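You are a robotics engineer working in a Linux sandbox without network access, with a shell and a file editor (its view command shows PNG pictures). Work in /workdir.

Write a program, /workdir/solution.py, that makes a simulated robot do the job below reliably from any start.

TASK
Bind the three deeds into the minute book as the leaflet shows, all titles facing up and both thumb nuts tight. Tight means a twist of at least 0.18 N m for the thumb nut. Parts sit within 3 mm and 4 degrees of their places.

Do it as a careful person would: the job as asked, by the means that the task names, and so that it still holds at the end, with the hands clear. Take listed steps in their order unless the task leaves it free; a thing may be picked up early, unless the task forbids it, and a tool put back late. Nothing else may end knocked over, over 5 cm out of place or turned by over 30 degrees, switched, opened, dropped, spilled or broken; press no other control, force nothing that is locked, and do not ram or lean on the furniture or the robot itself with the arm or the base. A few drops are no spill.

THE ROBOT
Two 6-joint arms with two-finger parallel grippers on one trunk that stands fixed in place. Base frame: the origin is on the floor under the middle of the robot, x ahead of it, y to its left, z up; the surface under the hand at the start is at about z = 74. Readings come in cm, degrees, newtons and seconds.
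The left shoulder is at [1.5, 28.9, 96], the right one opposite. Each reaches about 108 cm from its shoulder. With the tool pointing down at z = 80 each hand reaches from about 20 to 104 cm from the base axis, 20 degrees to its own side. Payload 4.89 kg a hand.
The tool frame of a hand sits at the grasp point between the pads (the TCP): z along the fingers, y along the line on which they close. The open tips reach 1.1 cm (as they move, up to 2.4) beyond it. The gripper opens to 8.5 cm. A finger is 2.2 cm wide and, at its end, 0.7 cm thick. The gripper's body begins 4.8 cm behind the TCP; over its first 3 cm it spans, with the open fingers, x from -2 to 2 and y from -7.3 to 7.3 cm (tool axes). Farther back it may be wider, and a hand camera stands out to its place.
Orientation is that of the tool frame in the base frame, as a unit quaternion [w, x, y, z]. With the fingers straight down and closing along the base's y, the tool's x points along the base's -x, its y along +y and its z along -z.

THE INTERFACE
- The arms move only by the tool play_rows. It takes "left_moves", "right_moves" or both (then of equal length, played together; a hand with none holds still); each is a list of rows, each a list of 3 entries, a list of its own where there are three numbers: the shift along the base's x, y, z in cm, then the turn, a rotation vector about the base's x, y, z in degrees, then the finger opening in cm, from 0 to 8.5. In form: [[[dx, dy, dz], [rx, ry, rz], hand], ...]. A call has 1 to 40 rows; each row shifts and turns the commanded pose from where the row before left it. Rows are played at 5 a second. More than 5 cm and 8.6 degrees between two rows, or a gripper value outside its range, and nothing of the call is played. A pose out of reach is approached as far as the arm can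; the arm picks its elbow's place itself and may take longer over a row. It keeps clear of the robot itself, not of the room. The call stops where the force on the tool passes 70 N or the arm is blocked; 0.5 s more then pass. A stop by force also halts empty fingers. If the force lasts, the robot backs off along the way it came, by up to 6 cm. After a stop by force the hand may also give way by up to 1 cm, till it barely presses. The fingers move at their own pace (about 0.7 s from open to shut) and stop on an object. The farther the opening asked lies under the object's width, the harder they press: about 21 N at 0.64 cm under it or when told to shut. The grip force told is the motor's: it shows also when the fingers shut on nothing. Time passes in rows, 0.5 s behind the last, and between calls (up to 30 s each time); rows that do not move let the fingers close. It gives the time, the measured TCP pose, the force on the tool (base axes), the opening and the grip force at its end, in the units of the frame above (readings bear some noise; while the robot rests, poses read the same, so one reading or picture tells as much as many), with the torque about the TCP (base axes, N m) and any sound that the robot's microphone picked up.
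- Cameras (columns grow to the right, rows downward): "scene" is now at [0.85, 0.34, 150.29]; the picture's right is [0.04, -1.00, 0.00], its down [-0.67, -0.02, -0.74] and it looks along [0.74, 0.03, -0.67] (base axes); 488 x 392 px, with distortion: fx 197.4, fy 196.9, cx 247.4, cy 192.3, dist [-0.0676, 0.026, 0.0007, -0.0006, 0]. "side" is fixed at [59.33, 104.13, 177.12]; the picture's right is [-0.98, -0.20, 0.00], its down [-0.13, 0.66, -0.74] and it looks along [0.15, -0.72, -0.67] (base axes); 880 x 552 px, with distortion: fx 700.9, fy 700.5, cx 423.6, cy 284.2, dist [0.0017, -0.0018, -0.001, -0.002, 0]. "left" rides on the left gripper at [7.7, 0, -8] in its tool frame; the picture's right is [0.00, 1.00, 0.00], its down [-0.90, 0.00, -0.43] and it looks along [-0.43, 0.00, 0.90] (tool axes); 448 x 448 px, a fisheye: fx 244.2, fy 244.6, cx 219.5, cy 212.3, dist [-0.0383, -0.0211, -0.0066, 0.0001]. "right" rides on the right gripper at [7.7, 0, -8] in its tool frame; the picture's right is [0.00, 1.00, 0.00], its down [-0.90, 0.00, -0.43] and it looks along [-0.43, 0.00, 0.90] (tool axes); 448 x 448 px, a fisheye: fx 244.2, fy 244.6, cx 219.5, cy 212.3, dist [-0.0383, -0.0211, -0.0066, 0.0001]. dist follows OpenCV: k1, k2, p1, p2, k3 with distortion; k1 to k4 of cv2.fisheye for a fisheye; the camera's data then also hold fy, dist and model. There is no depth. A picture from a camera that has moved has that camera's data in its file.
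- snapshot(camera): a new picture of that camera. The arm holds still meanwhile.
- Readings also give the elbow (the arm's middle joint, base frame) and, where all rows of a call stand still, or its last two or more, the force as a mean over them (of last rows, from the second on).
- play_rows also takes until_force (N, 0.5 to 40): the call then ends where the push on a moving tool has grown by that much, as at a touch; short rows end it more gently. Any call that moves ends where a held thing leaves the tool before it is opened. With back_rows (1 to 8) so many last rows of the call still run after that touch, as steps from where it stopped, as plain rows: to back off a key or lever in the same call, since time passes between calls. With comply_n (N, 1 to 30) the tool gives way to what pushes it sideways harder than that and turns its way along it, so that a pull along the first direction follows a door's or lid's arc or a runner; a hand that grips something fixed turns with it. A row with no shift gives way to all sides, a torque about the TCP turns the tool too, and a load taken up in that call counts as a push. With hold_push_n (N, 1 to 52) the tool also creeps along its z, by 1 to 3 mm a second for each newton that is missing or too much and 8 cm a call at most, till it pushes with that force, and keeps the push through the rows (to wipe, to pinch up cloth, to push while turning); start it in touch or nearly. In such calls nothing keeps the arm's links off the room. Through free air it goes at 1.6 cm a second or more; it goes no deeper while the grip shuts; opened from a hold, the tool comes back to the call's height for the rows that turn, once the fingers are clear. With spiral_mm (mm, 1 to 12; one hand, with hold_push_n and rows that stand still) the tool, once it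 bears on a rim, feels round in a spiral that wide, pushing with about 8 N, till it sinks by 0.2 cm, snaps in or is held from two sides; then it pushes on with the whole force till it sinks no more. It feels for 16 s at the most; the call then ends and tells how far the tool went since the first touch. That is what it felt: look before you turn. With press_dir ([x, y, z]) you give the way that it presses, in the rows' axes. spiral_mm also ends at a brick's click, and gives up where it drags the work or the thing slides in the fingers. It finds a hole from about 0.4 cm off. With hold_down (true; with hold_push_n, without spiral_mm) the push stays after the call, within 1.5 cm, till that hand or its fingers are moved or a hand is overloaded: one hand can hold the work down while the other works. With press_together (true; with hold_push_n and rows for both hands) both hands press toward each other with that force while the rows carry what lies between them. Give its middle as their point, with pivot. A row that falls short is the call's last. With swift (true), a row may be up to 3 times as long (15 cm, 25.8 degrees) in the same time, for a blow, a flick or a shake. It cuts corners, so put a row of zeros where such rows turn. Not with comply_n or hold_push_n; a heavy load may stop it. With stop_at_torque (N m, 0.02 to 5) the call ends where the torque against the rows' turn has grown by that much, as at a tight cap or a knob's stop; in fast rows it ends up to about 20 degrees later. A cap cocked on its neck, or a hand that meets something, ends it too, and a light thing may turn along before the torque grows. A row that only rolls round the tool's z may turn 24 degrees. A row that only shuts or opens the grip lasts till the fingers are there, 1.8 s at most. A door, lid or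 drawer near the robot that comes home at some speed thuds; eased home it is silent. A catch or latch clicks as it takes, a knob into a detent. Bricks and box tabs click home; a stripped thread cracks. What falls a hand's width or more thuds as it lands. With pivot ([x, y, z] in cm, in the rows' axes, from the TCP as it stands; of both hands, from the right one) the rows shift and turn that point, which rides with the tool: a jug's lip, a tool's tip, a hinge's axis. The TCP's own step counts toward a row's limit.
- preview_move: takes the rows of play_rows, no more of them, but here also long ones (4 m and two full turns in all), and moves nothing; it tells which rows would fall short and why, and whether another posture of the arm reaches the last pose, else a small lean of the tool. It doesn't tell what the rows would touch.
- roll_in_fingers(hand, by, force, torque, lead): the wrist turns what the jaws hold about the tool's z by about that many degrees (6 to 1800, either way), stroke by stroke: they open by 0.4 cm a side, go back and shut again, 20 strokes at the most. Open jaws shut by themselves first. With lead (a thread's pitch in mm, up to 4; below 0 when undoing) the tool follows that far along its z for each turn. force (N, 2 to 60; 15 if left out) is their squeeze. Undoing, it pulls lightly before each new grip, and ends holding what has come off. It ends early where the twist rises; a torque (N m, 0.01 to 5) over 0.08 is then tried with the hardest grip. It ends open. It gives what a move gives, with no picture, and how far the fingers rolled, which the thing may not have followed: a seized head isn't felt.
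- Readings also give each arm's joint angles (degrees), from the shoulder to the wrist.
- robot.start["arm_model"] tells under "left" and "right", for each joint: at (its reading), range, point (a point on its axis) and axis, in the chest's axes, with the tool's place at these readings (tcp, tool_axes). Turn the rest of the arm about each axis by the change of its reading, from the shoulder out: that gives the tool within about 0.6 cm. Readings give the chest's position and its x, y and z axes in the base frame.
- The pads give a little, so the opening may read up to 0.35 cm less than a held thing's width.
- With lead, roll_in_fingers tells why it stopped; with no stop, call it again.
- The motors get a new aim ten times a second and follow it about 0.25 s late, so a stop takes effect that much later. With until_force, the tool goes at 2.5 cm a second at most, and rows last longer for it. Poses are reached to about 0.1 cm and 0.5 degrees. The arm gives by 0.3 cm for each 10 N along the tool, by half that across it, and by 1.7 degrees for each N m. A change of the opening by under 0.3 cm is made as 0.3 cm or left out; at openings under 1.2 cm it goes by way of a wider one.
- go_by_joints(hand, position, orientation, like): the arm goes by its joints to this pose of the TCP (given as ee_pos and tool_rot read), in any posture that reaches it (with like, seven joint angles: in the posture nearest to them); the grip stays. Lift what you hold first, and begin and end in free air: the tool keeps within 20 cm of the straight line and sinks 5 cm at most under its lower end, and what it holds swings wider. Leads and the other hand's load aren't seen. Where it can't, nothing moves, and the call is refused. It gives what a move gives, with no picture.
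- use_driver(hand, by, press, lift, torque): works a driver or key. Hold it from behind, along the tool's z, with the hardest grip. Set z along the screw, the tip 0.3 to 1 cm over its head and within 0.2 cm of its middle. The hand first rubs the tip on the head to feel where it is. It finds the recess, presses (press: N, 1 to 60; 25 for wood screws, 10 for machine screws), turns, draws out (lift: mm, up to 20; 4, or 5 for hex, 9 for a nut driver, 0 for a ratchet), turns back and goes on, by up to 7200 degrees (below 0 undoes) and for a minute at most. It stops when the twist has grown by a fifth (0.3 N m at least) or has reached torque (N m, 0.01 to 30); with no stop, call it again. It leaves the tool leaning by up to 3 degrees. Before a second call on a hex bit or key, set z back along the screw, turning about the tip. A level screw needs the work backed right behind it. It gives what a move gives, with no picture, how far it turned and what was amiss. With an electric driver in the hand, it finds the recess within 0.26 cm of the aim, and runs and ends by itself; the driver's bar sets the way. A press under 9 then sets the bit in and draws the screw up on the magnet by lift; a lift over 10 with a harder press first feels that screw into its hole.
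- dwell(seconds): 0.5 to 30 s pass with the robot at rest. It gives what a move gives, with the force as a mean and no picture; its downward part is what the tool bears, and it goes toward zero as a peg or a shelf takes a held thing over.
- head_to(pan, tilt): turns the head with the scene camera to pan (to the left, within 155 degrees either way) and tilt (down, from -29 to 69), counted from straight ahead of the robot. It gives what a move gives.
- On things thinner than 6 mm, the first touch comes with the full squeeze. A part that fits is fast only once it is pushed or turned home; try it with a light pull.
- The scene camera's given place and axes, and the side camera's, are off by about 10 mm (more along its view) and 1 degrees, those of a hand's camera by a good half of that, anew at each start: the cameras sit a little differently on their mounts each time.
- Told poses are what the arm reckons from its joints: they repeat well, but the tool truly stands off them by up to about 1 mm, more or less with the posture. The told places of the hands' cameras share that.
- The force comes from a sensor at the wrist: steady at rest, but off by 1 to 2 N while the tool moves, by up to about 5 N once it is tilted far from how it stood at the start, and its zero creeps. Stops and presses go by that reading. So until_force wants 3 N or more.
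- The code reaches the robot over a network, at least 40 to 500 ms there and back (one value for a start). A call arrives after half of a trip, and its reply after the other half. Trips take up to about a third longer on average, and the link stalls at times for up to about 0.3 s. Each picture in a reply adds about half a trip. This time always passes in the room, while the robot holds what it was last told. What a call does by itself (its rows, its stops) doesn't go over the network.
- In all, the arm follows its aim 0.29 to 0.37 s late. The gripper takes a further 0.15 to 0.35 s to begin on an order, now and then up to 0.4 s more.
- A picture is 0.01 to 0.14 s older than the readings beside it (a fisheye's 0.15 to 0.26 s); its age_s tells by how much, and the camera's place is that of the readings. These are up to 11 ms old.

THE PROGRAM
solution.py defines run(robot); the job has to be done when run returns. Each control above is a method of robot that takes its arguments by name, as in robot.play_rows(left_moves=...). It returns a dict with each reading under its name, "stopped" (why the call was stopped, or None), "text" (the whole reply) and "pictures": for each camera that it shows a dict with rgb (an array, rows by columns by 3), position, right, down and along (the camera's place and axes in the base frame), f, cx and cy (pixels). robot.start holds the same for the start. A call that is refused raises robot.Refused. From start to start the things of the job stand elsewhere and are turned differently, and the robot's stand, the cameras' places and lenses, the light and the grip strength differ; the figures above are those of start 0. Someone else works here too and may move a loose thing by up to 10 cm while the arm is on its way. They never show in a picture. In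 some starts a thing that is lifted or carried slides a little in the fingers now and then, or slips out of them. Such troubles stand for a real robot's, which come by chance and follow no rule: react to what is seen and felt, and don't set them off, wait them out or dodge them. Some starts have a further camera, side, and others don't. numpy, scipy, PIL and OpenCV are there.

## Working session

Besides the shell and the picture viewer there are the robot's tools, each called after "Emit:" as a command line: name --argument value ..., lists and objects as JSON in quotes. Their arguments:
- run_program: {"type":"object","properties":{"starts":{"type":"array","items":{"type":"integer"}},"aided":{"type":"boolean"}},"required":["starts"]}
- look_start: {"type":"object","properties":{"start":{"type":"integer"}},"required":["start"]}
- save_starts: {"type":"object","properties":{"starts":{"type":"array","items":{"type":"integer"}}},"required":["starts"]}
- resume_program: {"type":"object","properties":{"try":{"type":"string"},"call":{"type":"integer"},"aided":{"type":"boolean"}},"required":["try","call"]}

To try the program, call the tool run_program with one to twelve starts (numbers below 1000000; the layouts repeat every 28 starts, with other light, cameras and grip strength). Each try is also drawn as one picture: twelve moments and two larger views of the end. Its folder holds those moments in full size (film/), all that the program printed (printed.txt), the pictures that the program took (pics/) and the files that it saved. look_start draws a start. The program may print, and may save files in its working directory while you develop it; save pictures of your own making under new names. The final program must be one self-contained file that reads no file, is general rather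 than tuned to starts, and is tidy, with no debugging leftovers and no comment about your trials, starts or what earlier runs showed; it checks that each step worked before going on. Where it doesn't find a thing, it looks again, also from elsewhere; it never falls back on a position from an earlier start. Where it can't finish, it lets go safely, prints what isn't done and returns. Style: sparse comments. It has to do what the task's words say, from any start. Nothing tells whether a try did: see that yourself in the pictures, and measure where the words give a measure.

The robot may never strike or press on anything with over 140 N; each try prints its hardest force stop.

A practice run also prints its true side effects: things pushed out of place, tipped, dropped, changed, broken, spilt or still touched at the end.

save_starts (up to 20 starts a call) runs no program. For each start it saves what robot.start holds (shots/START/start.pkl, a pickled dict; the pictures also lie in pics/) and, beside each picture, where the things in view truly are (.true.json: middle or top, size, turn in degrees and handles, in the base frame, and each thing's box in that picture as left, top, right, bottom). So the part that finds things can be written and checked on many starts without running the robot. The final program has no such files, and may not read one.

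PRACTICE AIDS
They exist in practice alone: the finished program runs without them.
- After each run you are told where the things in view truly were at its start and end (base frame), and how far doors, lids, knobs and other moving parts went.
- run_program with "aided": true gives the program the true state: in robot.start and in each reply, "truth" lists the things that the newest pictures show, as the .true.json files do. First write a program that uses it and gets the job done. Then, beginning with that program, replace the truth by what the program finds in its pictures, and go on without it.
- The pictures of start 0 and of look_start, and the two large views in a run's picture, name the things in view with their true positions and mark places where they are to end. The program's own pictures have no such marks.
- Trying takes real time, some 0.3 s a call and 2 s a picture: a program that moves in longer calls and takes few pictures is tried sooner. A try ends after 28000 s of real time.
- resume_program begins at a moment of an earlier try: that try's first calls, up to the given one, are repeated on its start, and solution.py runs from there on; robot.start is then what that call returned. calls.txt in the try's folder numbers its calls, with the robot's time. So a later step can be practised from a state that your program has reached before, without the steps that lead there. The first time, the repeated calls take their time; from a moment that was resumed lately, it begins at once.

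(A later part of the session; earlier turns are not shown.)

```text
truly, at the end (base frame, cm): yellow punched deed middle [86.6, 20.2, 79.7], turned -95.0 degrees; green punched deed middle [86.6, 20.3, 80.3], turned -95.0 degrees; blue punched deed middle [86.5, 20.2, 80.9], turned -95.0 degrees; red book cover middle [86.6, 20.1, 81.4], turned -95.0 degrees; clamp bar middle [95.7, 19.5, 82.1], turned -94.0 degrees; thumb nut middle [95.4, 15.5, 83.4], turned -41.0 degrees; thumb nut middle [96.0, 23.4, 83.4], turned -130.0 degrees
ped in row 4 (left hand): the torque grew by the amount asked; the commanded pose is now the measured one
  t=656 l [95.51 23.28 85.38] dP [0. 0. 0.] dR [-0.1  0.1  0.1] F [-1.0, -0.6, -1.1] M [0.19, -0.15, 0.02] g 3.26 0.0
stroke True -0.15
  t=658 l [95.5  23.2  85.44] dP [-0.04 -0.    0.06] dR [-0.1 -0.  -0. ] F [-0.7, -0.8, -0.9] M [0.23, -0.11, 0.03] g 3.26 0.0
  t=659 l [95.61 23.21 85.38] dP [ 0.02 -0.01  0.02] dR [-0.2 -0.2 -0.1] F [-0.9, -0.7, -1.1] M [0.22, -0.14, 0.01] g 3.26 0.2
  t=661 l [95.61 23.23 85.37] dP [0.02 0.01 0.01] dR [-0.2 -0.3  0.5] F [-1.2, -0.2, -0.5] M [0.36, -0.01, 0.11] g 2.48 40.7
  t=662 l [95.61 23.23 85.38] dP [0.02 0.01 0.02] dR [-0.1 -0.1  0.5] F [-1.6, -0.7, -0.8] M [0.15, -0.26, -0.01] g 2.48 41.0
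  t=663 l [95.6  23.3  85.39] dP [0. 0. 0.] dR [0. 0. 0.] F [0.2, -0.3, -1.4] M [0.23, -0.17, -0.13] g 2.48 40.4 NOTOK q [  8  58   0  60 150 106  25] stopped in row 3 (left hand): the torque grew by the amount asked; the commanded pose is now the measured one
  t=665 l [95.6  23.29 85.39] dP [ 0.   -0.01  0.  ] dR [ 0.1 -0.   0.6] F [-0.8, -0.3, -1.3] M [0.17, -0.16, 0.0] g 3.37 0.1
stroke True -0.13
  t=666 l [95.54 23.22 85.39] dP [-0.08 -0.03  0.  ] dR [-0.1 -0.   0.5] F [-0.9, -0.4, -1.1] M [0.17, -0.15, -0.02] g 3.37 0.1
  t=667 l [95.55 23.21 85.4 ] dP [-0.04 -0.01  0.04] dR [-0.1 -0.2  0.6] F [-0.9, -0.5, -0.8] M [0.17, -0.12, -0.02] g 3.37 0.1
  t=669 l [95.55 23.21 85.32] dP [-0.04 -0.01 -0.04] dR [-0.1 -0.2  0.6] F [0.6, -1.7, -0.9] M [0.26, -0.18, -0.02] g 2.48 41.3
  t=670 l [95.55 23.21 85.32] dP [-0.04 -0.02 -0.04] dR [-0.2 -0.1  0.5] F [-2.8, -1.1, -0.6] M [0.01, -0.12, -0.03] g 2.48 40.6
  t=672 l [95.55 23.26 85.34] dP [0. 0. 0.] dR [0. 0. 0.] F [-1.5, -1.1, -1.2] M [0.24, -0.08, -0.16] g 2.48 40.8 NOTOK q [  8  58   0  60 150 107  26] stopped in row 3 (left hand): the torque grew by the amount asked; the commanded pose is now the measured one
  t=673 l [95.55 23.25 85.34] dP [ 0.   -0.01  0.  ] dR [ 0.1 -0.1  0.6] F [-0.8, -0.7, -1.1] M [0.2, -0.12, 0.03] g 3.33 0.0
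stroke True -0.19
  t=674 l [95.54 23.25 89.49] dP [-0.01 -0.01 -0.01] dR [ 0.1 -0.   0.6] F [-1.3, -0.2, -1.7] M [0.18, -0.23, -0.04] g 3.33 0.0
  t=676 l [ 95.54  23.24 104.04] dP [-0.01 -0.02  0.04] dR [ 0.1 -0.   0.6] F [-1.1, -0.5, -1.6] M [0.22, -0.2, 0.0] g 3.37 0.0
  t=680 l [ 54.95  50.02 111.94] dP [-0.05  0.02 -0.06] dR [ 0.  -0.3  0.4] F [0.0, -0.4, -0.3] M [0.07, 0.02, 0.01] g 3.33 0.1
The deeds are bound and both nuts are tight.

start 8: the program ran to its end; ended at 656 s after 284 calls; force stops 0; side effects: none; picture: runs/025_start8/film.png
truly, at the start (base frame, cm): yellow punched deed middle [86.4, -8.4, 85.5], turned 4.0 degrees; green punched deed middle [80.1, 55.3, 85.5], turned -161.0 degrees; blue punched deed middle [85.8, 0.6, 85.5], turned 4.0 degrees; red book cover middle [77.2, 63.9, 86.0], turned -161.0 degrees; clamp bar middle [61.4, 23.4, 74.5], turned -76.0 degrees; thumb nut middle [61.0, 50.8, 74.8], turned 14.0 degrees; thumb nut middle [67.9, -0.7, 74.8], turned -16.0 degrees; back board middle [79.0, 29.4, 81.2], turned -87.0 degrees; deed holder middle [78.6, 59.6, 77.0], turned -71.0 degrees
truly, at the end (base frame, cm): yellow punched deed middle [79.1, 29.4, 79.7], turned -87.0 degrees; green punched deed middle [79.1, 29.5, 80.3], turned -87.0 degrees; blue punched deed middle [79.0, 29.4, 80.9], turned -87.0 degrees; red book cover middle [79.1, 29.5, 81.4], turned -87.0 degrees; clamp bar middle [88.2, 29.9, 82.1], turned -87.0 degrees; thumb nut middle [71.5, 40.0, 82.4], turned 13.0 degrees; thumb nut middle [76.9, 40.3, 82.4], turned 14.0 degrees; deed holder middle [78.6, 59.6, 77.0], turned -71.0 degrees
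 None 3.2s
  t=629 r [ 54.97 -49.97 112.04] dP [-0.03  0.03  0.04] dR [ 0.4 -0.2  0.4] F [0.2, -0.9, 0.1] M [0.14, 0.01, 0.02] g 8.48 0.0
  t=632 l [ 76.36  69.29 109.98] dP [-0.03 -0.04 -0.02] dR [ 0.2  0.1 -0. ] F [-0.5, 0.1, -0.7] M [-0.03, -0.08, 0.0] g 8.48 0.1
LOOK v055 left | yellow punched deed [79.1, 29.4, 79.7] y-87.0 t0.0 z[79.4, 80.0]; green punched deed [79.1, 29.5, 80.3] y-87.0 t0.0 z[80.0, 80.6]; blue punched deed [79.0, 29.4, 80.9] y-87.0 t0.0 z[80.6, 81.2]; red book cover [79.1, 29.5, 81.4] y-87.0 t0.0 z[81.2, 81.6]; clamp bar [88.2, 29.9, 82.1] y-87.0 t0.0 z[81.6, 82.6]; thumb nut [71.5, 40.0, 82.4] y13.0 t0.0 z[81.6, 83.2]; thumb nut [76.9, 40.3, 82.4] y14.0 t0.0 z[81.6, 83.2];
FIND find_bar None 3.1s
  t=638 l [ 54.95  49.92 112.05] dP [-0.05 -0.08  0.05] dR [ 0.3 -0.1  0.3] F [-0.1, 0.4, -0.6] M [-0.04, -0.01, 0.01] g 8.48 0.1
  t=641 r [ 80.9  -10.48 110.  ] dP [-0.1   0.06 -0.  ] dR [-0.1  0.2 -0. ] F [-0.2, -0.2, -0.4] M [0.05, -0.04, -0.01] g 8.48 0.0
LOOK v056 right | yellow punched deed [79.1, 29.4, 79.7] y-87.0 t0.0 z[79.4, 80.0]; green punched deed [79.1, 29.5, 80.3] y-87.0 t0.0 z[80.0, 80.6]; blue punched deed [79.0, 29.4, 80.9] y-87.0 t0.0 z[80.6, 81.2]; red book cover [79.1, 29.5, 81.4] y-87.0 t0.0 z[81.2, 81.6]; clamp bar [88.2, 29.9, 82.1] y-87.0 t0.0 z[81.6, 82.6]; thumb nut [71.5, 40.0, 82.4] y13.0 t0.0 z[81.6, 83.2]; thumb nut [76.9, 40.3, 82.4] y14.0 t0.0 z[81.6, 83.2];
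FIND find_bar None 3.0s
  t=648 r [ 54.93 -49.98 111.98] dP [-0.07  0.02 -0.02] dR [0.4 0.1 0.3] F [-0.3, -0.5, -0.2] M [0.07, -0.03, 0.01] g 8.48 0.0
  t=650 l [ 64.59  28.5  104.43] dP [-0.03 -0.08  0.  ] dR [ 0.2  0.1 -0. ] F [-0.2, -0.4, -0.3] M [0.05, -0.02, 0.01] g 8.48 0.1
LOOK v057 left | yellow punched deed [79.1, 29.4, 79.7] y-87.0 t0.0 z[79.4, 80.0]; green punched deed [79.1, 29.5, 80.3] y-87.0 t0.0 z[80.0, 80.6]; blue punched deed [79.0, 29.4, 80.9] y-87.0 t0.0 z[80.6, 81.2]; red book cover [79.1, 29.5, 81.4] y-87.0 t0.0 z[81.2, 81.6]; clamp bar [88.2, 29.9, 82.1] y-87.0 t0.0 z[81.6, 82.6]; thumb nut [71.5, 40.0, 82.4] y13.0 t0.0 z[81.6, 83.2]; thumb nut [76.9, 40.3, 82.4] y14.0 t0.0 z[81.6, 83.2]; back board [79.0, 29.5, 81.2] y-87.0 t0.0 z[79.0, 83.4];
FIND find_bar None 3.0s
no clamp bar was found; giving up
  t=656 l [ 54.98  49.97 112.  ] dP [-0.02 -0.03  0.  ] dR [ 0.2 -0.1  0.1] F [-0.2, 0.2, -0.6] M [0.0, -0.03, 0.01] g 8.48 0.0
Stopped: no clamp bar was found. Not done: fit the clamp bar, tighten the right nut, tighten the left nut

start 15: the program ran to its end; ended at 738 s after 345 calls; force stops 0; side effects: none; picture: runs/025_start15/film.png
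truly, at the start (base frame, cm): yellow punched deed middle [90.7, -24.2, 85.5], turned -7.0 degrees; green punched deed middle [78.1, 41.9, 85.5], turned 168.0 degrees; blue punched deed middle [91.8, -15.2, 85.5], turned -7.0 degrees; red book cover middle [79.9, 50.7, 86.0], turned 168.0 degrees; clamp bar middle [67.6, 23.5, 74.5], turned -77.0 degrees; thumb nut middle [65.1, -3.7, 74.8], turned -122.0 degrees; thumb nut middle [86.1, -6.9, 74.8], turned -106.0 degrees; back board middle [82.8, 12.1, 81.2], turned -89.0 degrees
truly, at the end (base frame, cm): yellow punched deed middle [82.9, 12.1, 79.7], turned -89.0 degrees; green punched deed middle [82.9, 12.1, 80.3], turned -89.0 degrees; blue punched deed middle [82.8, 12.1, 80.9], turned -89.0 degrees; red book cover middle [83.0, 12.2, 81.4], turned -89.0 degrees; clamp bar middle [92.1, 12.2, 82.1], turned -89.0 degrees; thumb nut middle [92.1, 8.2, 83.4], turned -103.0 degrees; thumb nut middle [92.0, 16.2, 83.4], turned 159.0 degrees; deed holder middle [79.0, 46.3, 77.0], turned -101.0 degrees
asured one
  t=713 l [91.51 16.15 85.39] dP [0. 0. 0.] dR [0.1 0.  0.1] F [-0.6, -2.0, -1.2] M [0.27, -0.1, 0.17] g 3.33 0.0
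stroke True -0.14
  t=715 l [91.57 16.05 85.38] dP [ 0.02  0.02 -0.01] dR [-0.1  0.1  0.4] F [0.2, -1.9, -1.1] M [0.29, 0.01, 0.14] g 3.33 0.2
  t=716 l [91.56 16.04 85.36] dP [-0.01 -0.02  0.  ] dR [-0.1 -0.3  0.3] F [0.2, -2.0, -1.4] M [0.32, -0.02, 0.16] g 3.33 0.0
  t=717 l [91.55 16.05 85.36] dP [-0.02 -0.01  0.  ] dR [-0.1  0.2  0.3] F [0.4, -1.4, -0.8] M [0.14, -0.04, 0.07] g 2.5 31.5
  t=718 l [91.55 16.05 85.36] dP [-0.02 -0.01  0.  ] dR [-0.1  0.2  0.3] F [0.0, -1.3, -0.6] M [0.36, 0.15, 0.15] g 2.5 31.6
  t=720 l [91.55 16.21 85.37] dP [0. 0. 0.] dR [0. 0. 0.] F [1.4, -2.7, -0.8] M [0.15, 0.03, -0.02] g 2.5 31.8 NOTOK q [ 10  54   0  70 158  98  12] stopped in row 7 (left hand): the torque grew by the amount asked; the commanded pose is now the measured one
  t=722 l [91.55 16.2  85.37] dP [ 0.   -0.01  0.  ] dR [-0.1 -0.   0.6] F [0.2, -1.8, -1.2] M [0.23, -0.01, 0.17] g 3.33 0.0
stroke True -0.19
  t=723 l [91.59 16.06 85.34] dP [ 0.    0.   -0.03] dR [0.  0.1 0.7] F [0.2, -1.1, -1.6] M [0.22, -0.04, 0.12] g 3.33 0.0
  t=724 l [91.59 16.05 85.34] dP [ 0.02 -0.01 -0.02] dR [0.  0.1 0.7] F [0.2, -1.1, -1.4] M [0.22, -0.03, 0.11] g 3.33 0.0
  t=725 l [91.59 16.06 85.35] dP [ 0.02  0.   -0.01] dR [0.  0.1 0.7] F [0.7, -1.4, -1.3] M [0.43, 0.05, 0.21] g 2.53 31.9
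  t=726 l [91.59 16.06 85.35] dP [ 0.02  0.01 -0.01] dR [0.  0.1 0.7] F [0.1, -1.3, -1.0] M [0.41, 0.05, 0.2] g 2.53 31.4
  t=729 l [91.52 16.23 85.34] dP [0. 0. 0.] dR [0. 0. 0.] F [1.1, -3.0, -1.7] M [0.29, -0.1, -0.07] g 2.5 31.8 NOTOK q [ 10  54   0  70 159  96   9] stopped in row 8 (left hand): the torque grew by the amount asked; the commanded pose is now the measured one
  t=730 l [91.52 16.22 85.33] dP [ 0.   -0.01 -0.01] dR [-0.1 -0.   0.7] F [0.1, -1.7, -1.5] M [0.23, -0.06, 0.17] g 3.33 0.0
stroke True -0.24
  t=732 l [91.48 16.23 89.48] dP [-0.04  0.   -0.02] dR [-0.1 -0.   0.7] F [0.2, -1.3, -1.2] M [0.18, -0.02, 0.13] g 3.33 0.0
  t=733 l [ 91.49  16.22 103.97] dP [-0.03 -0.01 -0.03] dR [-0.1 -0.   0.7] F [0.2, -1.0, -1.6] M [0.16, -0.05, 0.11] g 3.33 0.1
  t=737 l [ 54.9   49.96 112.07] dP [-0.1  -0.04  0.07] dR [ 0.3 -0.5  0.8] F [0.4, -0.3, -0.1] M [0.07, 0.06, 0.01] g 3.33 0.0
  t=738 l [ 55.02  50.   111.93] dP [ 0.02  0.   -0.07] dR [ 0.2  0.2 -0.3] F [-0.5, -0.4, -0.7] M [0.07, -0.03, 0.02] g 3.33 0.1
The deeds are bound and both nuts are tight.

start 16: the program ran to its end; ended at 792 s after 398 calls; force stops 0; side effects: none; picture: runs/025_start16/film.png
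truly, at the start (base frame, cm): yellow punched deed middle [88.0, -20.3, 85.5], turned 20.0 degrees; green punched deed middle [93.6, 44.3, 85.5], turned 167.0 degrees; blue punched deed middle [84.9, -11.8, 85.5], turned 20.0 degrees; red book cover middle [95.5, 53.1, 86.0], turned 167.0 degrees; clamp bar middle [72.7, 13.8, 74.5], turned -101.0 degrees; thumb nut middle [75.5, 34.6, 74.8], turned 161.0 degrees; thumb nut middle [70.0, 2.4, 74.8], turned -180.0 degrees; back board middle [89.5, 17.2, 81.2], turned -94.0 degrees
truly, at the end (base frame, cm): yellow punched deed middle [89.5, 17.2, 79.7], turned -95.0 degrees; green punched deed middle [89.5, 17.1, 80.3], turned -94.0 degrees; blue punched deed middle [89.5, 17.2, 80.9], turned -95.0 degrees; red book cover middle [89.4, 17.1, 81.4], turned -94.0 degrees; clamp bar middle [98.7, 16.4, 82.1], turned -94.0 degrees; thumb nut middle [98.3, 12.5, 83.4], turned 157.0 degrees; thumb nut middle [98.9, 20.5, 83.4], turned 117.0 degrees
  61   0  55 151  94   6] stopped in row 8 (left hand): the torque grew by the amount asked; the commanded pose is now the measured one
  t=764 l [98.64 20.5  85.45] dP [ 0.   -0.01 -0.01] dR [0.  0.  0.6] F [0.1, 1.2, 1.0] M [-0.18, 0.09, -0.12] g 3.37 0.0
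stroke True -0.14
  t=765 l [98.74 20.29 85.47] dP [ 0.04 -0.01  0.01] dR [ 0.2 -0.2  0.6] F [0.5, 1.1, 0.8] M [-0.24, 0.12, -0.1] g 3.37 0.0
  t=766 l [98.75 20.33 85.32] dP [ 0.03 -0.   -0.04] dR [ 0.1 -0.   0.5] F [-0.8, 1.6, 0.6] M [-0.28, -0.04, -0.16] g 3.37 0.1
  t=768 l [98.74 20.36 85.33] dP [ 0.02  0.03 -0.03] dR [ 0.2 -0.   0.6] F [-2.6, 2.6, 0.2] M [-0.33, -0.09, -0.15] g 2.52 34.3
  t=769 l [98.74 20.35 85.33] dP [ 0.03  0.   -0.03] dR [ 0.2 -0.   0.6] F [-1.3, 2.4, 0.2] M [-0.27, -0.13, -0.12] g 2.52 34.9
  t=773 l [98.64 20.49 85.36] dP [0. 0. 0.] dR [0. 0. 0.] F [2.3, 0.6, 1.0] M [-0.15, 0.24, -0.25] g 2.48 34.7 NOTOK q [  6  61   0  55 151  93   4] stopped in row 9 (left hand): the torque grew by the amount asked; the commanded pose is now the measured one
  t=775 l [98.64 20.48 85.36] dP [ 0.   -0.01  0.  ] dR [ 0.  -0.   0.4] F [1.7, 1.9, 0.7] M [-0.26, 0.24, -0.16] g 3.37 0.2
stroke True -0.09
  t=776 l [98.68 20.32 85.34] dP [-0.05  0.05 -0.02] dR [0.1 0.  0.5] F [0.4, 1.6, 0.3] M [-0.27, 0.08, -0.12] g 3.37 0.1
  t=777 l [98.69 20.31 85.35] dP [-0.02 -0.03 -0.01] dR [0.2 0.1 0.4] F [0.6, 1.6, 0.1] M [-0.27, 0.09, -0.1] g 3.37 0.1
  t=779 l [98.71 20.36 85.38] dP [-0.    0.02  0.02] dR [-0.3 -0.1  0.5] F [-0.5, 1.4, 1.9] M [-0.23, 0.16, -0.09] g 2.52 34.4
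  t=780 l [98.71 20.35 85.38] dP [ 0.01 -0.01  0.02] dR [-0.2 -0.1  0.6] F [1.8, 0.9, 0.8] M [-0.12, 0.05, -0.04] g 2.52 34.5
  t=784 l [98.72 20.55 85.37] dP [0. 0. 0.] dR [0. 0. 0.] F [2.0, 0.0, 0.7] M [-0.19, 0.14, -0.28] g 2.48 35.1 NOTOK q [  5  61   0  56 152  90   0] stopped in row 10 (left hand): the torque grew by the amount asked; the commanded pose is now the measured one
  t=785 l [98.72 20.54 85.37] dP [ 0.   -0.01  0.  ] dR [ 0.1 -0.   0.5] F [1.3, 1.9, 0.7] M [-0.24, 0.2, -0.17] g 3.37 0.1
stroke True -0.11
  t=786 l [98.7  20.54 89.5 ] dP [-0.02 -0.01  0.  ] dR [0.1 0.1 0.5] F [0.3, 1.2, 0.6] M [-0.18, 0.09, -0.11] g 3.37 0.0
  t=788 l [ 98.67  20.55 103.97] dP [-0.05  0.   -0.03] dR [0.1 0.1 0.5] F [0.4, 1.7, 0.2] M [-0.21, 0.09, -0.17] g 3.37 0.0
  t=792 l [ 54.96  50.02 111.94] dP [-0.04  0.02 -0.06] dR [0.1 0.1 0.3] F [0.8, -0.3, 0.6] M [0.05, 0.12, -0.01] g 3.37 0.1
The deeds are bound and both nuts are tight.

start 17: the program ran to its end; ended at 847 s after 384 calls; force stops 0; side effects: none; picture: runs/025_start17/film.png
truly, at the start (base frame, cm): yellow punched deed middle [88.9, -33.8, 85.5], turned 6.0 degrees; green punched deed middle [84.6, 30.2, 85.5], turned -177.0 degrees; blue punched deed middle [87.9, -24.9, 85.5], turned 6.0 degrees; red book cover middle [84.1, 39.2, 86.0], turned -177.0 degrees; clamp bar middle [72.4, 23.4, 74.5], turned 179.0 degrees; thumb nut middle [66.0, -4.2, 74.8], turned -107.0 degrees; thumb nut middle [66.4, 11.0, 74.8], turned 140.0 degrees; back board middle [82.5, 3.8, 81.2], turned -94.0 degrees; deed holder middle [88.4, -29.3, 77.0], turned -84.0 degrees
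truly, at the end (base frame, cm): yellow punched deed middle [82.5, 3.8, 79.7], turned -94.0 degrees; green punched deed middle [82.6, 3.8, 80.3], turned -94.0 degrees; blue punched deed middle [82.5, 3.8, 80.9], turned -94.0 degrees; red book cover middle [82.5, 3.8, 81.4], turned -95.0 degrees; clamp bar middle [91.8, 3.2, 82.1], turned 86.0 degrees; thumb nut middle [91.4, -0.8, 83.4], turned -115.0 degrees; thumb nut middle [92.0, 7.1, 83.4], turned 95.0 degrees
57   0  64 155  82 -12] stopped in row 13 (left hand): the torque grew by the amount asked; the commanded pose is now the measured one
  t=821 l [91.82  7.19 85.43] dP [-0.01  0.01  0.  ] dR [-0.   0.   0.1] F [-1.8, -0.4, 1.4] M [0.09, -0.1, 0.09] g 3.37 0.1
stroke True -0.11
  t=824 l [91.8   6.99 85.41] dP [-0.06  0.06 -0.02] dR [0.1 0.1 0.3] F [-2.2, -1.6, 2.8] M [0.1, -0.03, 0.05] g 3.37 0.1
  t=825 l [91.62  6.94 85.36] dP [-0.09  0.   -0.  ] dR [0.  0.1 0.2] F [-1.9, -1.2, 3.0] M [0.03, 0.02, 0.02] g 3.37 0.1
  t=826 l [91.66  6.92 85.4 ] dP [-0.05 -0.02  0.04] dR [0.  0.2 0.2] F [-3.0, -2.0, 3.5] M [-0.04, 0.02, -0.03] g 2.48 33.2
  t=828 l [91.66  6.93 85.4 ] dP [-0.05 -0.01  0.04] dR [-0.   0.2  0.3] F [-3.0, -2.0, 3.4] M [-0.11, 0.01, 0.0] g 2.48 32.7
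  t=829 l [91.73  7.03 85.39] dP [0. 0. 0.] dR [0. 0. 0.] F [0.1, -2.4, 2.7] M [0.12, -0.01, -0.12] g 2.51 33.2 NOTOK q [ 18  59   0  58 150 105  22] stopped in row 3 (left hand): the torque grew by the amount asked; the commanded pose is now the measured one
  t=831 l [91.73  7.04 85.4 ] dP [0.   0.01 0.01] dR [0.1 0.  0.1] F [-1.9, -1.0, 2.9] M [0.08, 0.05, 0.02] g 3.27 0.0
stroke True -0.14
  t=832 l [91.72  6.97 85.45] dP [-0.02  0.01  0.06] dR [-0.1  0.1  0.3] F [-2.1, -0.8, 2.7] M [0.01, -0.04, -0.03] g 3.33 0.1
  t=834 l [91.72  6.94 85.42] dP [0.01 0.   0.06] dR [-0.2  0.1  0.2] F [-1.7, -1.3, 2.4] M [0.07, 0.02, 0.02] g 3.33 0.1
  t=835 l [91.62  6.92 85.46] dP [-0.09 -0.02  0.1 ] dR [-0.2  0.1  0.2] F [-1.5, -1.1, 3.9] M [0.2, 0.06, 0.06] g 2.48 33.0
  t=836 l [91.62  6.92 85.46] dP [-0.09 -0.03  0.1 ] dR [-0.2  0.1  0.3] F [-0.7, -1.9, 3.2] M [0.04, -0.06, 0.03] g 2.48 32.7
  t=838 l [91.66  6.96 85.45] dP [0. 0. 0.] dR [0. 0. 0.] F [0.3, -0.6, 3.8] M [0.04, 0.03, -0.08] g 2.48 32.6 NOTOK q [ 18  60   0  56 147 107  26] stopped in row 3 (left hand): the torque grew by the amount asked; the commanded pose is now the measured one
  t=840 l [91.65  6.94 85.42] dP [-0.01 -0.02 -0.03] dR [-0.  -0.   0.5] F [-1.9, -0.7, 2.6] M [0.02, 0.03, 0.0] g 3.27 0.0
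stroke True -0.08
  t=841 l [91.63  6.96 89.51] dP [-0.03  0.    0.01] dR [-0.  -0.   0.5] F [-2.0, -1.0, 2.6] M [0.04, 0.0, -0.01] g 3.27 0.1
  t=843 l [ 91.65   6.95 104.05] dP [-0.01 -0.01  0.05] dR [-0.  -0.   0.5] F [-2.1, -1.2, 2.2] M [0.09, -0.06, 0.02] g 3.27 0.1
  t=847 l [ 54.88  50.06 111.98] dP [-0.12  0.06 -0.02] dR [ 0.2 -0.4  0.3] F [0.0, -0.2, 0.1] M [0.04, -0.03, -0.01] g 3.27 0.0
The deeds are bound and both nuts are tight.

start 18: the program ran to its end; ended at 403 s after 211 calls; force stops 0; side effects: none; picture: runs/025_start18/film.png
truly, at the start (base frame, cm): yellow punched deed middle [86.8, -14.4, 85.5], turned -11.0 degrees; green punched deed middle [83.0, 55.0, 85.5], turned 172.0 degrees; blue punched deed middle [88.6, -5.5, 85.5], turned -11.0 degrees; red book cover middle [84.3, 63.9, 86.0], turned 172.0 degrees; clamp bar middle [71.2, 12.8, 74.5], turned -112.0 degrees; thumb nut middle [93.2, 46.0, 74.8], turned -63.0 degrees; thumb nut middle [85.0, 3.6, 74.8], turned 84.0 degrees; deed holder middle [87.7, -10.0, 77.0], turned -101.0 degrees
truly, at the end (base frame, cm): yellow punched deed middle [86.9, 25.0, 79.7], turned -87.0 degrees; green punched deed middle [86.9, 25.0, 80.3], turned -87.0 degrees; blue punched deed middle [88.6, -5.5, 85.5], turned -11.0 degrees; red book cover middle [84.3, 63.9, 86.0], turned 172.0 degrees; clamp bar middle [71.2, 12.8, 74.5], turned -112.0 degrees; thumb nut middle [93.2, 46.0, 74.8], turned -63.0 degrees; thumb nut middle [85.0, 3.6, 74.8], turned 84.0 degrees
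] M [-0.12, 0.0, -0.02] g 3.0 0.2
LOOK v053 right | yellow punched deed [86.9, 25.0, 79.7] y-87.0 t0.0 z[79.4, 80.0]; green punched deed [86.9, 25.0, 80.3] y-87.0 t0.0 z[80.0, 80.6]; blue punched deed [88.6, -5.5, 85.5] y-11.0 t90.0 z[75.0, 96.0]; red book cover [84.3, 63.9, 86.0] y172.0 t90.0 z[75.0, 97.0]; clamp bar [71.2, 12.8, 74.5] y-112.0 t0.0 z[74.0, 75.0]; thumb nut [93.2, 46.0, 74.8] y-63.0 t0.0 z[74.0, 75.6]; thumb nut [85.0, 3.6, 74.8] y84.0 t0.0 z[74.0, 75.6]; back board [86.9, 25.0, 81.2] y-87.0 t0.0 z[79.0, 83.4];
FIND find_plate blue deed Found(point=([88.41, -5.58, 96.  ]), yaw=(-12.5), score=(0.46276639868386843)) 0.1s
  t=398 r [ 82.02  -0.08 111.29] dP [-0.05  0.02  0.04] dR [ 0.1  0.1 -0.1] F [-0.2, 1.2, -1.4] M [-0.19, -0.05, -0.05] g 3.0 0.0
LOOK v054 right | yellow punched deed [86.9, 25.0, 79.7] y-87.0 t0.0 z[79.4, 80.0]; green punched deed [86.9, 25.0, 80.3] y-87.0 t0.0 z[80.0, 80.6]; blue punched deed [88.6, -5.5, 85.5] y-11.0 t90.0 z[75.0, 96.0]; red book cover [84.3, 63.9, 86.0] y172.0 t90.0 z[75.0, 97.0]; clamp bar [71.2, 12.8, 74.5] y-112.0 t0.0 z[74.0, 75.0]; thumb nut [93.2, 46.0, 74.8] y-63.0 t0.0 z[74.0, 75.6]; thumb nut [85.0, 3.6, 74.8] y84.0 t0.0 z[74.0, 75.6]; back board [86.9, 25.0, 81.2] y-87.0 t0.0 z[79.0, 83.4];
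FIND find_plate blue deed Found(point=([88.49, -5.65, 96.  ]), yaw=(-12.0), score=(0.5272922565526443)) 0.1s
  t=400 r [ 82.07  -0.15 111.25] dP [-0.01  0.02 -0.02] dR [ 0.2  0.3 -0. ] F [0.2, 1.1, -0.9] M [-0.18, 0.02, -0.04] g 3.0 0.0
LOOK v055 right | yellow punched deed [86.9, 25.0, 79.7] y-87.0 t0.0 z[79.4, 80.0]; green punched deed [86.9, 25.0, 80.3] y-87.0 t0.0 z[80.0, 80.6]; blue punched deed [88.6, -5.5, 85.5] y-11.0 t90.0 z[75.0, 96.0]; red book cover [84.3, 63.9, 86.0] y172.0 t90.0 z[75.0, 97.0]; clamp bar [71.2, 12.8, 74.5] y-112.0 t0.0 z[74.0, 75.0]; thumb nut [93.2, 46.0, 74.8] y-63.0 t0.0 z[74.0, 75.6]; thumb nut [85.0, 3.6, 74.8] y84.0 t0.0 z[74.0, 75.6]; back board [86.9, 25.0, 81.2] y-87.0 t0.0 z[79.0, 83.4];
FIND find_plate blue deed Found(point=([88.45, -5.77, 96.  ]), yaw=(-12.5), score=(0.49619533009344463)) 0.1s
the blue deed was not found; giving up
  t=404 r [ 54.93 -49.97 112.01] dP [-0.07  0.03  0.01] dR [ 0.1 -0.1 -0.2] F [-0.2, 1.3, -1.3] M [-0.18, 0.03, 0.0] g 3.0 0.0
Stopped: the blue deed was not found. Not done: lay the blue deed, lay the red cover, bring the first nut, bring the second nut, bring the clamp bar, fit the clamp bar, tighten the right nut, tighten the left nut

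start 19: the program ran to its end; ended at 754 s after 329 calls; force stops 0; side effects: none; picture: runs/025_start19/film.png
truly, at the start (base frame, cm): yellow punched deed middle [84.5, -11.0, 85.5], turned 15.0 degrees; green punched deed middle [79.9, 55.9, 85.5], turned -165.0 degrees; blue punched deed middle [82.1, -2.3, 85.5], turned 15.0 degrees; red book cover middle [77.6, 64.6, 86.0], turned -165.0 degrees; clamp bar middle [66.4, 33.4, 74.5], turned 90.0 degrees; thumb nut middle [61.4, 37.3, 74.8], turned -175.0 degrees; thumb nut middle [64.5, 13.3, 74.8], turned 42.0 degrees
truly, at the end (base frame, cm): yellow punched deed middle [83.1, 26.3, 79.7], turned -88.0 degrees; green punched deed middle [83.2, 26.3, 80.3], turned -88.0 degrees; blue punched deed middle [83.2, 26.3, 80.9], turned -88.0 degrees; red book cover middle [83.2, 26.4, 81.4], turned -89.0 degrees; clamp bar middle [92.4, 26.7, 82.1], turned -88.0 degrees; thumb nut middle [92.5, 22.7, 83.4], turned 159.0 degrees; thumb nut middle [92.2, 30.7, 83.4], turned 30.0 degrees; deed holder middle [78.8, 60.2, 77.0], turned -75.0 degrees
.1 NOTOK q [  0  50   0  77 161  97  10] stopped in row 7 (left hand): the torque grew by the amount asked; the commanded pose is now the measured one
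  t=725 l [91.78 30.61 85.44] dP [ 0.   -0.01  0.  ] dR [0.  0.1 0.7] F [-0.1, -2.8, 0.9] M [0.29, 0.04, 0.2] g 3.33 0.2
stroke True -0.23
  t=727 l [91.82 30.47 85.39] dP [-0.03  0.01 -0.05] dR [0.  0.2 0.5] F [-0.3, -2.2, 1.0] M [0.19, 0.01, 0.1] g 3.33 0.0
  t=728 l [91.82 30.45 85.31] dP [-0.04 -0.02 -0.05] dR [-0.1 -0.   0.4] F [-0.2, -1.9, 1.0] M [0.17, 0.01, 0.1] g 3.33 0.0
  t=730 l [91.82 30.44 85.31] dP [-0.04 -0.03 -0.05] dR [-0.1 -0.   0.4] F [-1.0, -2.3, 1.7] M [0.18, 0.09, 0.1] g 2.52 28.5
  t=731 l [91.82 30.44 85.31] dP [-0.04 -0.03 -0.05] dR [-0.1 -0.   0.4] F [-0.1, -1.9, 1.3] M [0.02, -0.1, 0.04] g 2.52 29.0
  t=734 l [91.8  30.64 85.31] dP [0. 0. 0.] dR [0. 0. 0.] F [0.1, -1.5, 0.9] M [0.14, -0.03, -0.06] g 2.48 28.5 NOTOK q [  0  50   0  77 162  95   8] stopped in row 7 (left hand): the torque grew by the amount asked; the commanded pose is now the measured one
  t=736 l [91.79 30.64 85.3 ] dP [-0.01  0.   -0.01] dR [0.1 0.1 0.5] F [-0.7, -2.2, 1.3] M [0.22, -0.01, 0.16] g 3.33 0.1
stroke True -0.22
  t=738 l [91.89 30.4  85.33] dP [ 0.02 -0.07  0.02] dR [-0.1  0.   0.5] F [-1.2, -2.0, 1.0] M [0.17, -0.1, 0.04] g 3.33 0.0
  t=739 l [91.92 30.43 85.34] dP [ 0.06 -0.04 -0.02] dR [0.  0.1 0.5] F [-0.9, -2.6, 1.1] M [0.23, -0.06, 0.1] g 3.33 0.0
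  t=741 l [91.88 30.48 85.36] dP [0.02 0.01 0.  ] dR [0.  0.1 0.5] F [-0.4, -1.8, 1.3] M [0.39, 0.01, 0.17] g 2.52 29.0
  t=742 l [91.88 30.48 85.36] dP [0.02 0.01 0.  ] dR [0.  0.1 0.5] F [-0.7, -1.6, 1.7] M [0.39, 0.1, 0.2] g 2.52 28.4
  t=745 l [91.81 30.65 85.35] dP [0. 0. 0.] dR [0. 0. 0.] F [1.0, -2.3, 0.9] M [0.21, -0.01, -0.03] g 2.48 28.9 NOTOK q [  0  50   0  77 162  94   6] stopped in row 8 (left hand): the torque grew by the amount asked; the commanded pose is now the measured one
  t=747 l [91.81 30.63 85.34] dP [ 0.   -0.02 -0.01] dR [-0.  -0.   0.5] F [-0.6, -2.9, 0.8] M [0.32, -0.04, 0.21] g 3.33 0.0
stroke True -0.24
  t=748 l [91.82 30.65 89.48] dP [ 0.01  0.   -0.02] dR [-0.  -0.   0.5] F [-0.4, -2.3, 1.1] M [0.23, 0.01, 0.16] g 3.33 0.2
  t=750 l [ 91.82  30.63 104.04] dP [ 0.01 -0.02  0.04] dR [-0.  -0.   0.5] F [-0.1, -2.6, 0.7] M [0.28, 0.01, 0.19] g 3.33 0.2
  t=754 l [ 54.89  49.94 111.96] dP [-0.11 -0.06 -0.04] dR [ 0.1 -0.1  0.4] F [0.2, -0.8, 0.3] M [0.14, 0.02, 0.0] g 3.33 0.1
The deeds are bound and both nuts are tight.

start 22: the program ran to its end; ended at 756 s after 341 calls; force stops 0; side effects: none; picture: runs/025_start22/film.png
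truly, at the start (base frame, cm): yellow punched deed middle [86.8, -19.3, 85.5], turned -1.0 degrees; green punched deed middle [92.3, 43.4, 85.5], turned 178.0 degrees; blue punched deed middle [86.9, -10.3, 85.5], turned -1.0 degrees; red book cover middle [92.7, 52.4, 86.0], turned 178.0 degrees; clamp bar middle [72.0, 9.0, 74.5], turned -99.0 degrees; thumb nut middle [71.6, 38.3, 74.8], turned 90.0 degrees; thumb nut middle [66.8, 5.8, 74.8], turned -41.0 degrees; back board middle [87.9, 15.9, 81.2], turned -95.0 degrees; deed holder middle [86.8, -14.8, 77.0], turned -91.0 degrees
truly, at the end (base frame, cm): yellow punched deed middle [88.0, 16.0, 79.7], turned -95.0 degrees; green punched deed middle [88.0, 16.0, 80.3], turned -95.0 degrees; blue punched deed middle [88.0, 16.1, 80.9], turned -95.0 degrees; red book cover middle [88.0, 16.0, 81.4], turned -95.0 degrees; clamp bar middle [97.1, 15.3, 82.1], turned -95.0 degrees; thumb nut middle [96.7, 11.2, 83.4], turned 74.0 degrees; thumb nut middle [97.5, 19.2, 83.4], turned -32.0 degrees
0.02, 0.07, -0.01] g 2.49 23.3
  t=717 l [97.21 19.5  85.34] dP [-0.02 -0.   -0.02] dR [-0.1  0.1  0.6] F [1.2, -2.0, 1.1] M [0.16, 0.11, 0.1] g 2.49 22.9
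  t=719 l [97.22 19.51 85.34] dP [-0.01  0.01 -0.02] dR [-0.2  0.1  0.1] F [0.8, -0.9, 0.2] M [0.13, 0.13, -0.04] g 3.37 0.1
stroke False 0.14
  t=722 l [97.03 18.97 85.32] dP [-0.05  0.05 -0.04] dR [-0.2  0.2  0.1] F [2.1, 0.3, -1.3] M [0.05, 0.13, 0.01] g 3.37 0.1
  t=723 l [97.03 18.98 85.33] dP [-0.05  0.06 -0.03] dR [-0.2  0.2  0. ] F [1.8, 0.1, -1.4] M [0.07, 0.08, 0.03] g 3.37 0.0
  t=724 l [97.05 18.93 85.35] dP [-0.03  0.01 -0.01] dR [-0.1  0.1  0. ] F [3.6, -2.3, -1.2] M [0.02, 0.03, 0.02] g 2.49 22.6
  t=726 l [97.05 18.93 85.35] dP [-0.02 -0.01 -0.01] dR [-0.1  0.1  0. ] F [4.4, -2.2, -1.2] M [0.11, 0.12, 0.04] g 2.49 23.1
  t=732 l [97.11 19.33 85.32] dP [0. 0. 0.] dR [0. 0. 0.] F [2.3, -2.7, -0.5] M [0.09, 0.15, -0.12] g 2.49 22.4 NOTOK q [  2  58   0  60 151  76 -20] stopped in row 15 (left hand): the torque grew by the amount asked; the commanded pose is now the measured one
  t=733 l [97.11 19.32 85.32] dP [ 0.   -0.01  0.  ] dR [0. 0. 0.] F [1.8, -0.7, -0.3] M [0.09, 0.2, -0.07] g 3.32 0.1
stroke True -0.05
  t=736 l [97.04 19.   85.32] dP [-0.07  0.04  0.  ] dR [-0.1  0.2  0. ] F [1.9, 0.0, -1.1] M [0.08, 0.11, 0.02] g 3.32 0.1
  t=737 l [97.06 19.   85.35] dP [-0.01  0.06 -0.01] dR [-0.1 -0.2  0. ] F [1.9, 0.0, -0.8] M [0.06, 0.13, 0.02] g 3.32 0.1
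  t=738 l [97.06 18.96 85.37] dP [-0.01  0.02  0.01] dR [-0.2  0.   0.4] F [4.1, -0.8, -0.7] M [0.02, 0.14, 0.03] g 2.49 23.5
  t=739 l [97.05 18.96 85.37] dP [-0.01  0.    0.01] dR [-0.2  0.   0.4] F [4.5, -1.0, -0.8] M [0.08, 0.14, 0.07] g 2.49 22.8
  t=748 l [97.13 19.53 85.39] dP [0. 0. 0.] dR [0. 0. 0.] F [2.0, -1.0, 0.2] M [0.04, 0.17, -0.04] g 2.49 22.8 NOTOK q [ -2  61   0  52 135  62 -49] stopped in row 21 (left hand): the torque grew by the amount asked; the commanded pose is now the measured one
  t=749 l [97.13 19.53 85.39] dP [0. 0. 0.] dR [0. 0. 0.] F [0.9, -1.0, 0.2] M [0.15, 0.14, -0.04] g 3.37 0.1
stroke True 0.0
  t=750 l [97.17 19.54 89.47] dP [ 0.04  0.01 -0.03] dR [0. 0. 0.] F [0.9, -0.9, 0.4] M [0.15, 0.16, -0.06] g 3.37 0.0
  t=752 l [ 97.15  19.51 103.95] dP [ 0.02 -0.02 -0.05] dR [0. 0. 0.] F [0.8, -0.6, -0.1] M [0.07, 0.12, -0.06] g 3.37 0.1
  t=756 l [ 55.02  49.97 111.98] dP [ 0.02 -0.03 -0.02] dR [ 0.1 -0.2  0.2] F [-0.3, -0.2, -1.2] M [0.08, -0.05, -0.04] g 3.37 0.1
The deeds are bound and both nuts are tight.

start 27: the program ran to its end; ended at 102 s after 49 calls; force stops 0; side effects: none; picture: runs/025_start27/film.png
truly, at the start (base frame, cm): yellow punched deed middle [93.6, -24.4, 85.5], turned 13.0 degrees; green punched deed middle [83.3, 37.3, 85.5], turned -168.0 degrees; blue punched deed middle [91.5, -15.6, 85.5], turned 13.0 degrees; red book cover middle [81.3, 46.0, 86.0], turned -168.0 degrees; clamp bar middle [71.6, 12.5, 74.5], turned -89.0 degrees; thumb nut middle [67.3, 12.1, 74.8], turned -91.0 degrees; thumb nut middle [67.3, 3.2, 74.8], turned -59.0 degrees; back board middle [86.7, 14.2, 81.2], turned -89.0 degrees; deed holder middle [82.3, 41.6, 77.0], turned -78.0 degrees
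truly, at the end (base frame, cm): yellow punched deed middle [93.6, -24.4, 85.5], turned 13.0 degrees; green punched deed middle [83.3, 37.3, 85.5], turned -168.0 degrees; blue punched deed middle [91.5, -15.6, 85.5], turned 13.0 degrees; red book cover middle [81.3, 46.0, 86.0], turned -168.0 degrees; clamp bar middle [71.6, 12.5, 74.5], turned -89.0 degrees; thumb nut middle [67.3, 12.1, 74.8], turned -91.0 degrees; thumb nut middle [67.3, 3.2, 74.8], turned -59.0 degrees
.5, -0.2, 1.3] M [0.06, 0.14, 0.04] g 8.52 0.0
LOOK v017 left | yellow punched deed [93.6, -24.4, 85.5] y13.0 t90.0 z[75.0, 96.0]; green punched deed [83.3, 37.3, 85.5] y-168.0 t90.0 z[75.0, 96.0]; blue punched deed [91.5, -15.6, 85.5] y13.0 t90.0 z[75.0, 96.0]; red book cover [81.3, 46.0, 86.0] y-168.0 t90.0 z[75.0, 97.0]; clamp bar [71.6, 12.5, 74.5] y-89.0 t0.0 z[74.0, 75.0]; thumb nut [67.3, 12.1, 74.8] y-91.0 t0.0 z[74.0, 75.6]; thumb nut [67.3, 3.2, 74.8] y-59.0 t0.0 z[74.0, 75.6]; back board [86.7, 14.2, 81.2] y-89.0 t0.0 z[79.0, 83.4];
  t=92 l [ 75.57  17.76 103.92] dP [-0.02 -0.07  0.01] dR [-0.1 -0.3 -0.1] F [0.3, 0.6, 1.0] M [-0.06, 0.11, -0.02] g 8.52 0.0
LOOK v018 left | yellow punched deed [93.6, -24.4, 85.5] y13.0 t90.0 z[75.0, 96.0]; green punched deed [83.3, 37.3, 85.5] y-168.0 t90.0 z[75.0, 96.0]; blue punched deed [91.5, -15.6, 85.5] y13.0 t90.0 z[75.0, 96.0]; red book cover [81.3, 46.0, 86.0] y-168.0 t90.0 z[75.0, 97.0]; clamp bar [71.6, 12.5, 74.5] y-89.0 t0.0 z[74.0, 75.0]; thumb nut [67.3, 12.1, 74.8] y-91.0 t0.0 z[74.0, 75.6]; thumb nut [67.3, 3.2, 74.8] y-59.0 t0.0 z[74.0, 75.6]; back board [86.7, 14.2, 81.2] y-89.0 t0.0 z[79.0, 83.4];
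  t=95 l [ 74.83  19.19 102.98] dP [-0.    0.03 -0.02] dR [-0.2  0.1 -0. ] F [0.2, 0.2, 1.7] M [0.02, 0.17, 0.01] g 8.52 0.2
LOOK v019 left | yellow punched deed [93.6, -24.4, 85.5] y13.0 t90.0 z[75.0, 96.0]; green punched deed [83.3, 37.3, 85.5] y-168.0 t90.0 z[75.0, 96.0]; blue punched deed [91.5, -15.6, 85.5] y13.0 t90.0 z[75.0, 96.0]; red book cover [81.3, 46.0, 86.0] y-168.0 t90.0 z[75.0, 97.0]; clamp bar [71.6, 12.5, 74.5] y-89.0 t0.0 z[74.0, 75.0]; thumb nut [67.3, 12.1, 74.8] y-91.0 t0.0 z[74.0, 75.6]; thumb nut [67.3, 3.2, 74.8] y-59.0 t0.0 z[74.0, 75.6]; back board [86.7, 14.2, 81.2] y-89.0 t0.0 z[79.0, 83.4];
FIND fit_board (([86.08, 17.42, 79.4 ,  0.27]), ([-0.25,  0.12,  0.13, -0.13,  0.16,  0.06]), (5.75)) 0.5s
the back board was not seen well enough; giving up
  t=97 l [ 74.83  19.18 103.99] dP [-0.    0.02 -0.01] dR [-0.1  0.2 -0.1] F [0.1, 0.7, 0.7] M [-0.06, 0.09, -0.02] g 8.52 0.1
  t=102 l [ 55.02  50.02 111.96] dP [ 0.02  0.02 -0.04] dR [ 0.  -0.1 -0.1] F [0.3, -0.1, 0.4] M [0.04, 0.03, 0.0] g 8.52 0.0
Stopped: the back board was not seen well enough. Not done: find the book, lay the yellow deed, lay the green deed, lay the blue deed, lay the red cover, bring the first nut, bring the second nut, bring the clamp bar, fit the clamp bar, tighten the right nut, tighten the left nut
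```

```bash
cd /workdir; for s in 0 1 5 7 8 15 16 17 18 19 22 27; do echo "== $s"; grep -n -E 'trying again|giving up|fit_board' runs/025_start$s/printed.txt | cut -c1-170; done
```

```text
== 0
14:FIND fit_board (([86.5 ,  3.95, 79.07, -4.67]), ([-0.4 , -0.14, -0.35, -0.45, -0.41,  0.43]), (94.25)) 0.2s
25:FIND fit_board (([86.4 ,  4.01, 78.95, -4.81]), ([-0.05,  0.63,  0.89,  0.49, -0.01,  0.65]), (95.25)) 0.2s
== 1
14:FIND fit_board (([83.28, 19.86, 79.09,  0.61]), ([-0.41, -0.01,  0.09, -0.43,  0.1 ,  0.08]), (105.75)) 0.2s
25:FIND fit_board (([83.19, 19.93, 79.26,  0.58]), ([-0.21,  0.09,  0.29,  1.08, -0.01,  0.5 ]), (104.5)) 0.3s
447:the thumb nut could not be run down; trying again
461:the thumb nut cannot be reached; trying again
474:the thumb nut cannot be reached; trying again
487:the thumb nut cannot be reached; giving up
== 5
14:FIND fit_board (([88.81, 24.2 , 79.69,  3.47]), ([ 0.04, -0.73, -0.04, -0.5 , -0.03,  0.33]), (105.0)) 0.2s
25:FIND fit_board (([89.02, 24.3 , 79.28,  3.29]), ([ 0.4 , -0.11,  0.33, -0.16,  0.31,  0.9 ]), (105.5)) 0.2s
62:the holes were not seen; trying again
90:the yellow deed was missed; trying again
108:the yellow deed was missed; trying again
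126:the yellow deed was missed; giving up
== 7
14:FIND fit_board (([86.5 , 20.15, 79.4 , -4.62]), ([-0.21, -0.22, -0.51, -0.19,  0.74,  0.35]), (105.25)) 0.2s
25:FIND fit_board (([86.4 , 20.19, 79.39, -4.36]), ([ 0.21,  0.05,  0.2 , -0.98,  0.13, -0.53]), (105.25)) 0.2s
== 8
14:FIND fit_board (([79.03, 29.4 , 79.4 ,  3.33]), ([ 0.25, -0.02,  0.2 ,  0.43,  0.18, -0.23]), (105.5)) 0.2s
25:FIND fit_board (([78.96, 29.43, 79.39,  3.27]), ([ 0.29,  0.19, -0.45, -0.13,  0.07, -0.15]), (105.0)) 0.2s
211:the thumb nut was missed; trying again
300:the holes were not seen; trying again
330:no clamp bar was found; trying again
356:no clamp bar was found; trying again
382:no clamp bar was found; giving up
== 15
14:FIND fit_board (([82.79, 12.1 , 79.39,  1.03]), ([-0.41,  0.06, -1.22, -0.57, -0.13,  0.2 ]), (105.5)) 0.2s
25:FIND fit_board (([82.79, 12.08, 79.17,  1.  ]), ([ 0.21,  0.29, -0.46, -0.2 , -0.29, -0.22]), (105.25)) 0.2s
179:the thumb nut cannot be reached; trying again
== 16
14:FIND fit_board (([89.7 , 17.16, 78.94, -3.99]), ([ 0.08,  0.32,  0.63, -0.57,  0.44, -0.04]), (102.75)) 0.2s
25:FIND fit_board (([89.63, 17.27, 78.95, -4.14]), ([-0.18, -0.11, -0.74,  0.58,  0.01,  0.14]), (105.0)) 0.2s
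== 17
14:FIND fit_board (([82.67,  3.69, 79.26, -4.2 ]), ([-0.71,  0.05, -1.56, -0.45, -0.35, -0.62]), (106.0)) 0.2s
25:FIND fit_board (([82.66,  3.84, 79.26, -4.4 ]), ([-0.35, -0.37,  0.27,  0.05, -0.09, -0.24]), (105.25)) 0.2s
== 18
14:FIND fit_board (([87.22, 24.83, 78.82,  2.86]), ([ 0.62, -0.13, -0.1 , -0.36, -0.85, -0.33]), (77.5)) 0.2s
25:FIND fit_board (([86.68, 24.78, 79.88,  2.29]), ([-0.03,  0.72,  0.22, -0.04,  0.12,  0.11]), (96.25)) 0.2s
171:the blue deed was not found; trying again
215:the blue deed was not found; trying again
253:the blue deed was not found; trying again
297:the blue deed was not found; giving up
== 19
14:FIND fit_board (([83.12, 26.38, 79.39,  2.09]), ([-0.58, -0.19, -1.38, -0.15,  0.72,  0.2 ]), (105.5)) 0.2s
25:FIND fit_board (([83.13, 26.39, 79.39,  2.34]), ([ 0.7 , -0.07,  0.3 ,  0.02,  0.86, -0.17]), (105.0)) 0.2s
195:the thumb nut was missed; trying again
== 22
15:FIND fit_board (([87.88, 15.9 , 79.39, -5.14]), ([ 0.18, -0.3 ,  0.25, -0.38,  0.7 , -0.11]), (104.5)) 0.2s
26:FIND fit_board (([87.93, 16.06, 79.39, -5.15]), ([-0.33, -0.61,  0.79, -0.3 ,  0.29, -0.03]), (106.0)) 0.2s
== 27
14:FIND fit_board (([87.43, 15.49, 78.03,  0.26]), ([ 0.03,  0.55,  1.18,  0.65, -0.56,  0.17]), (43.0)) 0.4s
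15:the back board was not seen well enough; trying again
30:FIND fit_board (([87.  , 14.87, 79.4 ,  0.83]), ([-0.16,  0.21, -1.43,  0.49, -0.53,  0.06]), (10.75)) 0.3s
31:the back board was not seen well enough; trying again
46:FIND fit_board (([86.76, 15.3 , 79.4 ,  0.57]), ([-0.41, -0.17,  1.83,  0.04,  0.74, -0.28]), (15.25)) 0.4s
47:the back board was not seen well enough; trying again
62:FIND fit_board (([86.08, 17.42, 79.4 ,  0.27]), ([-0.25,  0.12,  0.13, -0.13,  0.16,  0.06]), (5.75)) 0.5s
63:the back board was not seen well enough; giving up
```

```bash
cd /workdir && for s in 0 1 7 15 16 17 19 22; do echo "== $s" $(grep -m1 -o 'g 2.[45][0-9] [0-9.]*' runs/025_start$s/printed.txt); grep -E '^stroke|STEP spin|STEP screw|stopped in row .*torque' runs/025_start$s/printed.txt | sed -E 's/.*stopped in row ([0-9]+).*/r\1/; s/STEP spin [-0-9.]* ([0-9]+).*/spin\1/; s/STEP screw/\n screw/; s/stroke //; s/True/T/; s/False/F/' | tr '\n' ' ' | sed 's/ screw/\n screw/g'; echo; done
```

```text
== 0 g 2.48 20.7
 
 screw -4 t=464 spin24 F 0.02 spin4 F 0.17 F 0.16 F 0.2  
 screw 4 t=614 spin24 F 0.0 spin4 F 0.11 F 0.2 F 0.11 
== 1 g 2.52 37.3
 
 screw -4 t=485 spin24 r5 T -0.17 r3 T -0.24 r3 T -0.25  
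 screw 4 t=597 spin24  
 screw 4 t=747  
 screw 4 t=763  
 screw 4 t=777 
== 7 g 2.48 40.8
 
 screw -4 t=461 spin24 r11 T -0.18 r3 T -0.17 r2 T -0.23  
 screw 4 t=569 spin24 r4 T -0.15 r3 T -0.13 r3 T -0.19 
== 15 g 2.53 32.4
 
 screw -4 t=470 spin24 F 0.04 spin4 r17 T -0.07 r4 T -0.19 r6 T -0.14  
 screw 4 t=605 spin24 F 0.02 spin4 r5 T -0.14 r7 T -0.19 r8 T -0.24 
== 16 g 2.52 35.3
 
 screw -4 t=500 spin24 F 0.0 spin4 F 0.29 r7 T -0.25 r9 T -0.27  
 screw 4 t=652 spin24 F 0.02 spin4 r8 T -0.14 r9 T -0.09 r10 T -0.11 
== 17 g 2.48 32.6
 
 screw -4 t=497 spin24 F 0.02 spin4 F 0.04 spin4 r6 T -0.13 r4 T -0.17 F 0.21  
 screw 4 t=678 spin24 r13 T -0.11 r3 T -0.14 r3 T -0.08 
== 19 g 2.48 28.9
 
 screw -4 t=524 spin24 r5 T -0.19 r7 T -0.17 r8 T -0.26  
 screw 4 t=635 spin24 r7 T -0.23 r7 T -0.22 r8 T -0.24 
== 22 g 2.49 22.7
 
 screw -4 t=451 spin24 F 0.03 spin4 r18 T -0.09 r19 T -0.05 r18 T -0.08  
 screw 4 t=601 spin24 F 0.01 spin4 F 0.14 r15 T -0.05 r21 T 0.0 
```

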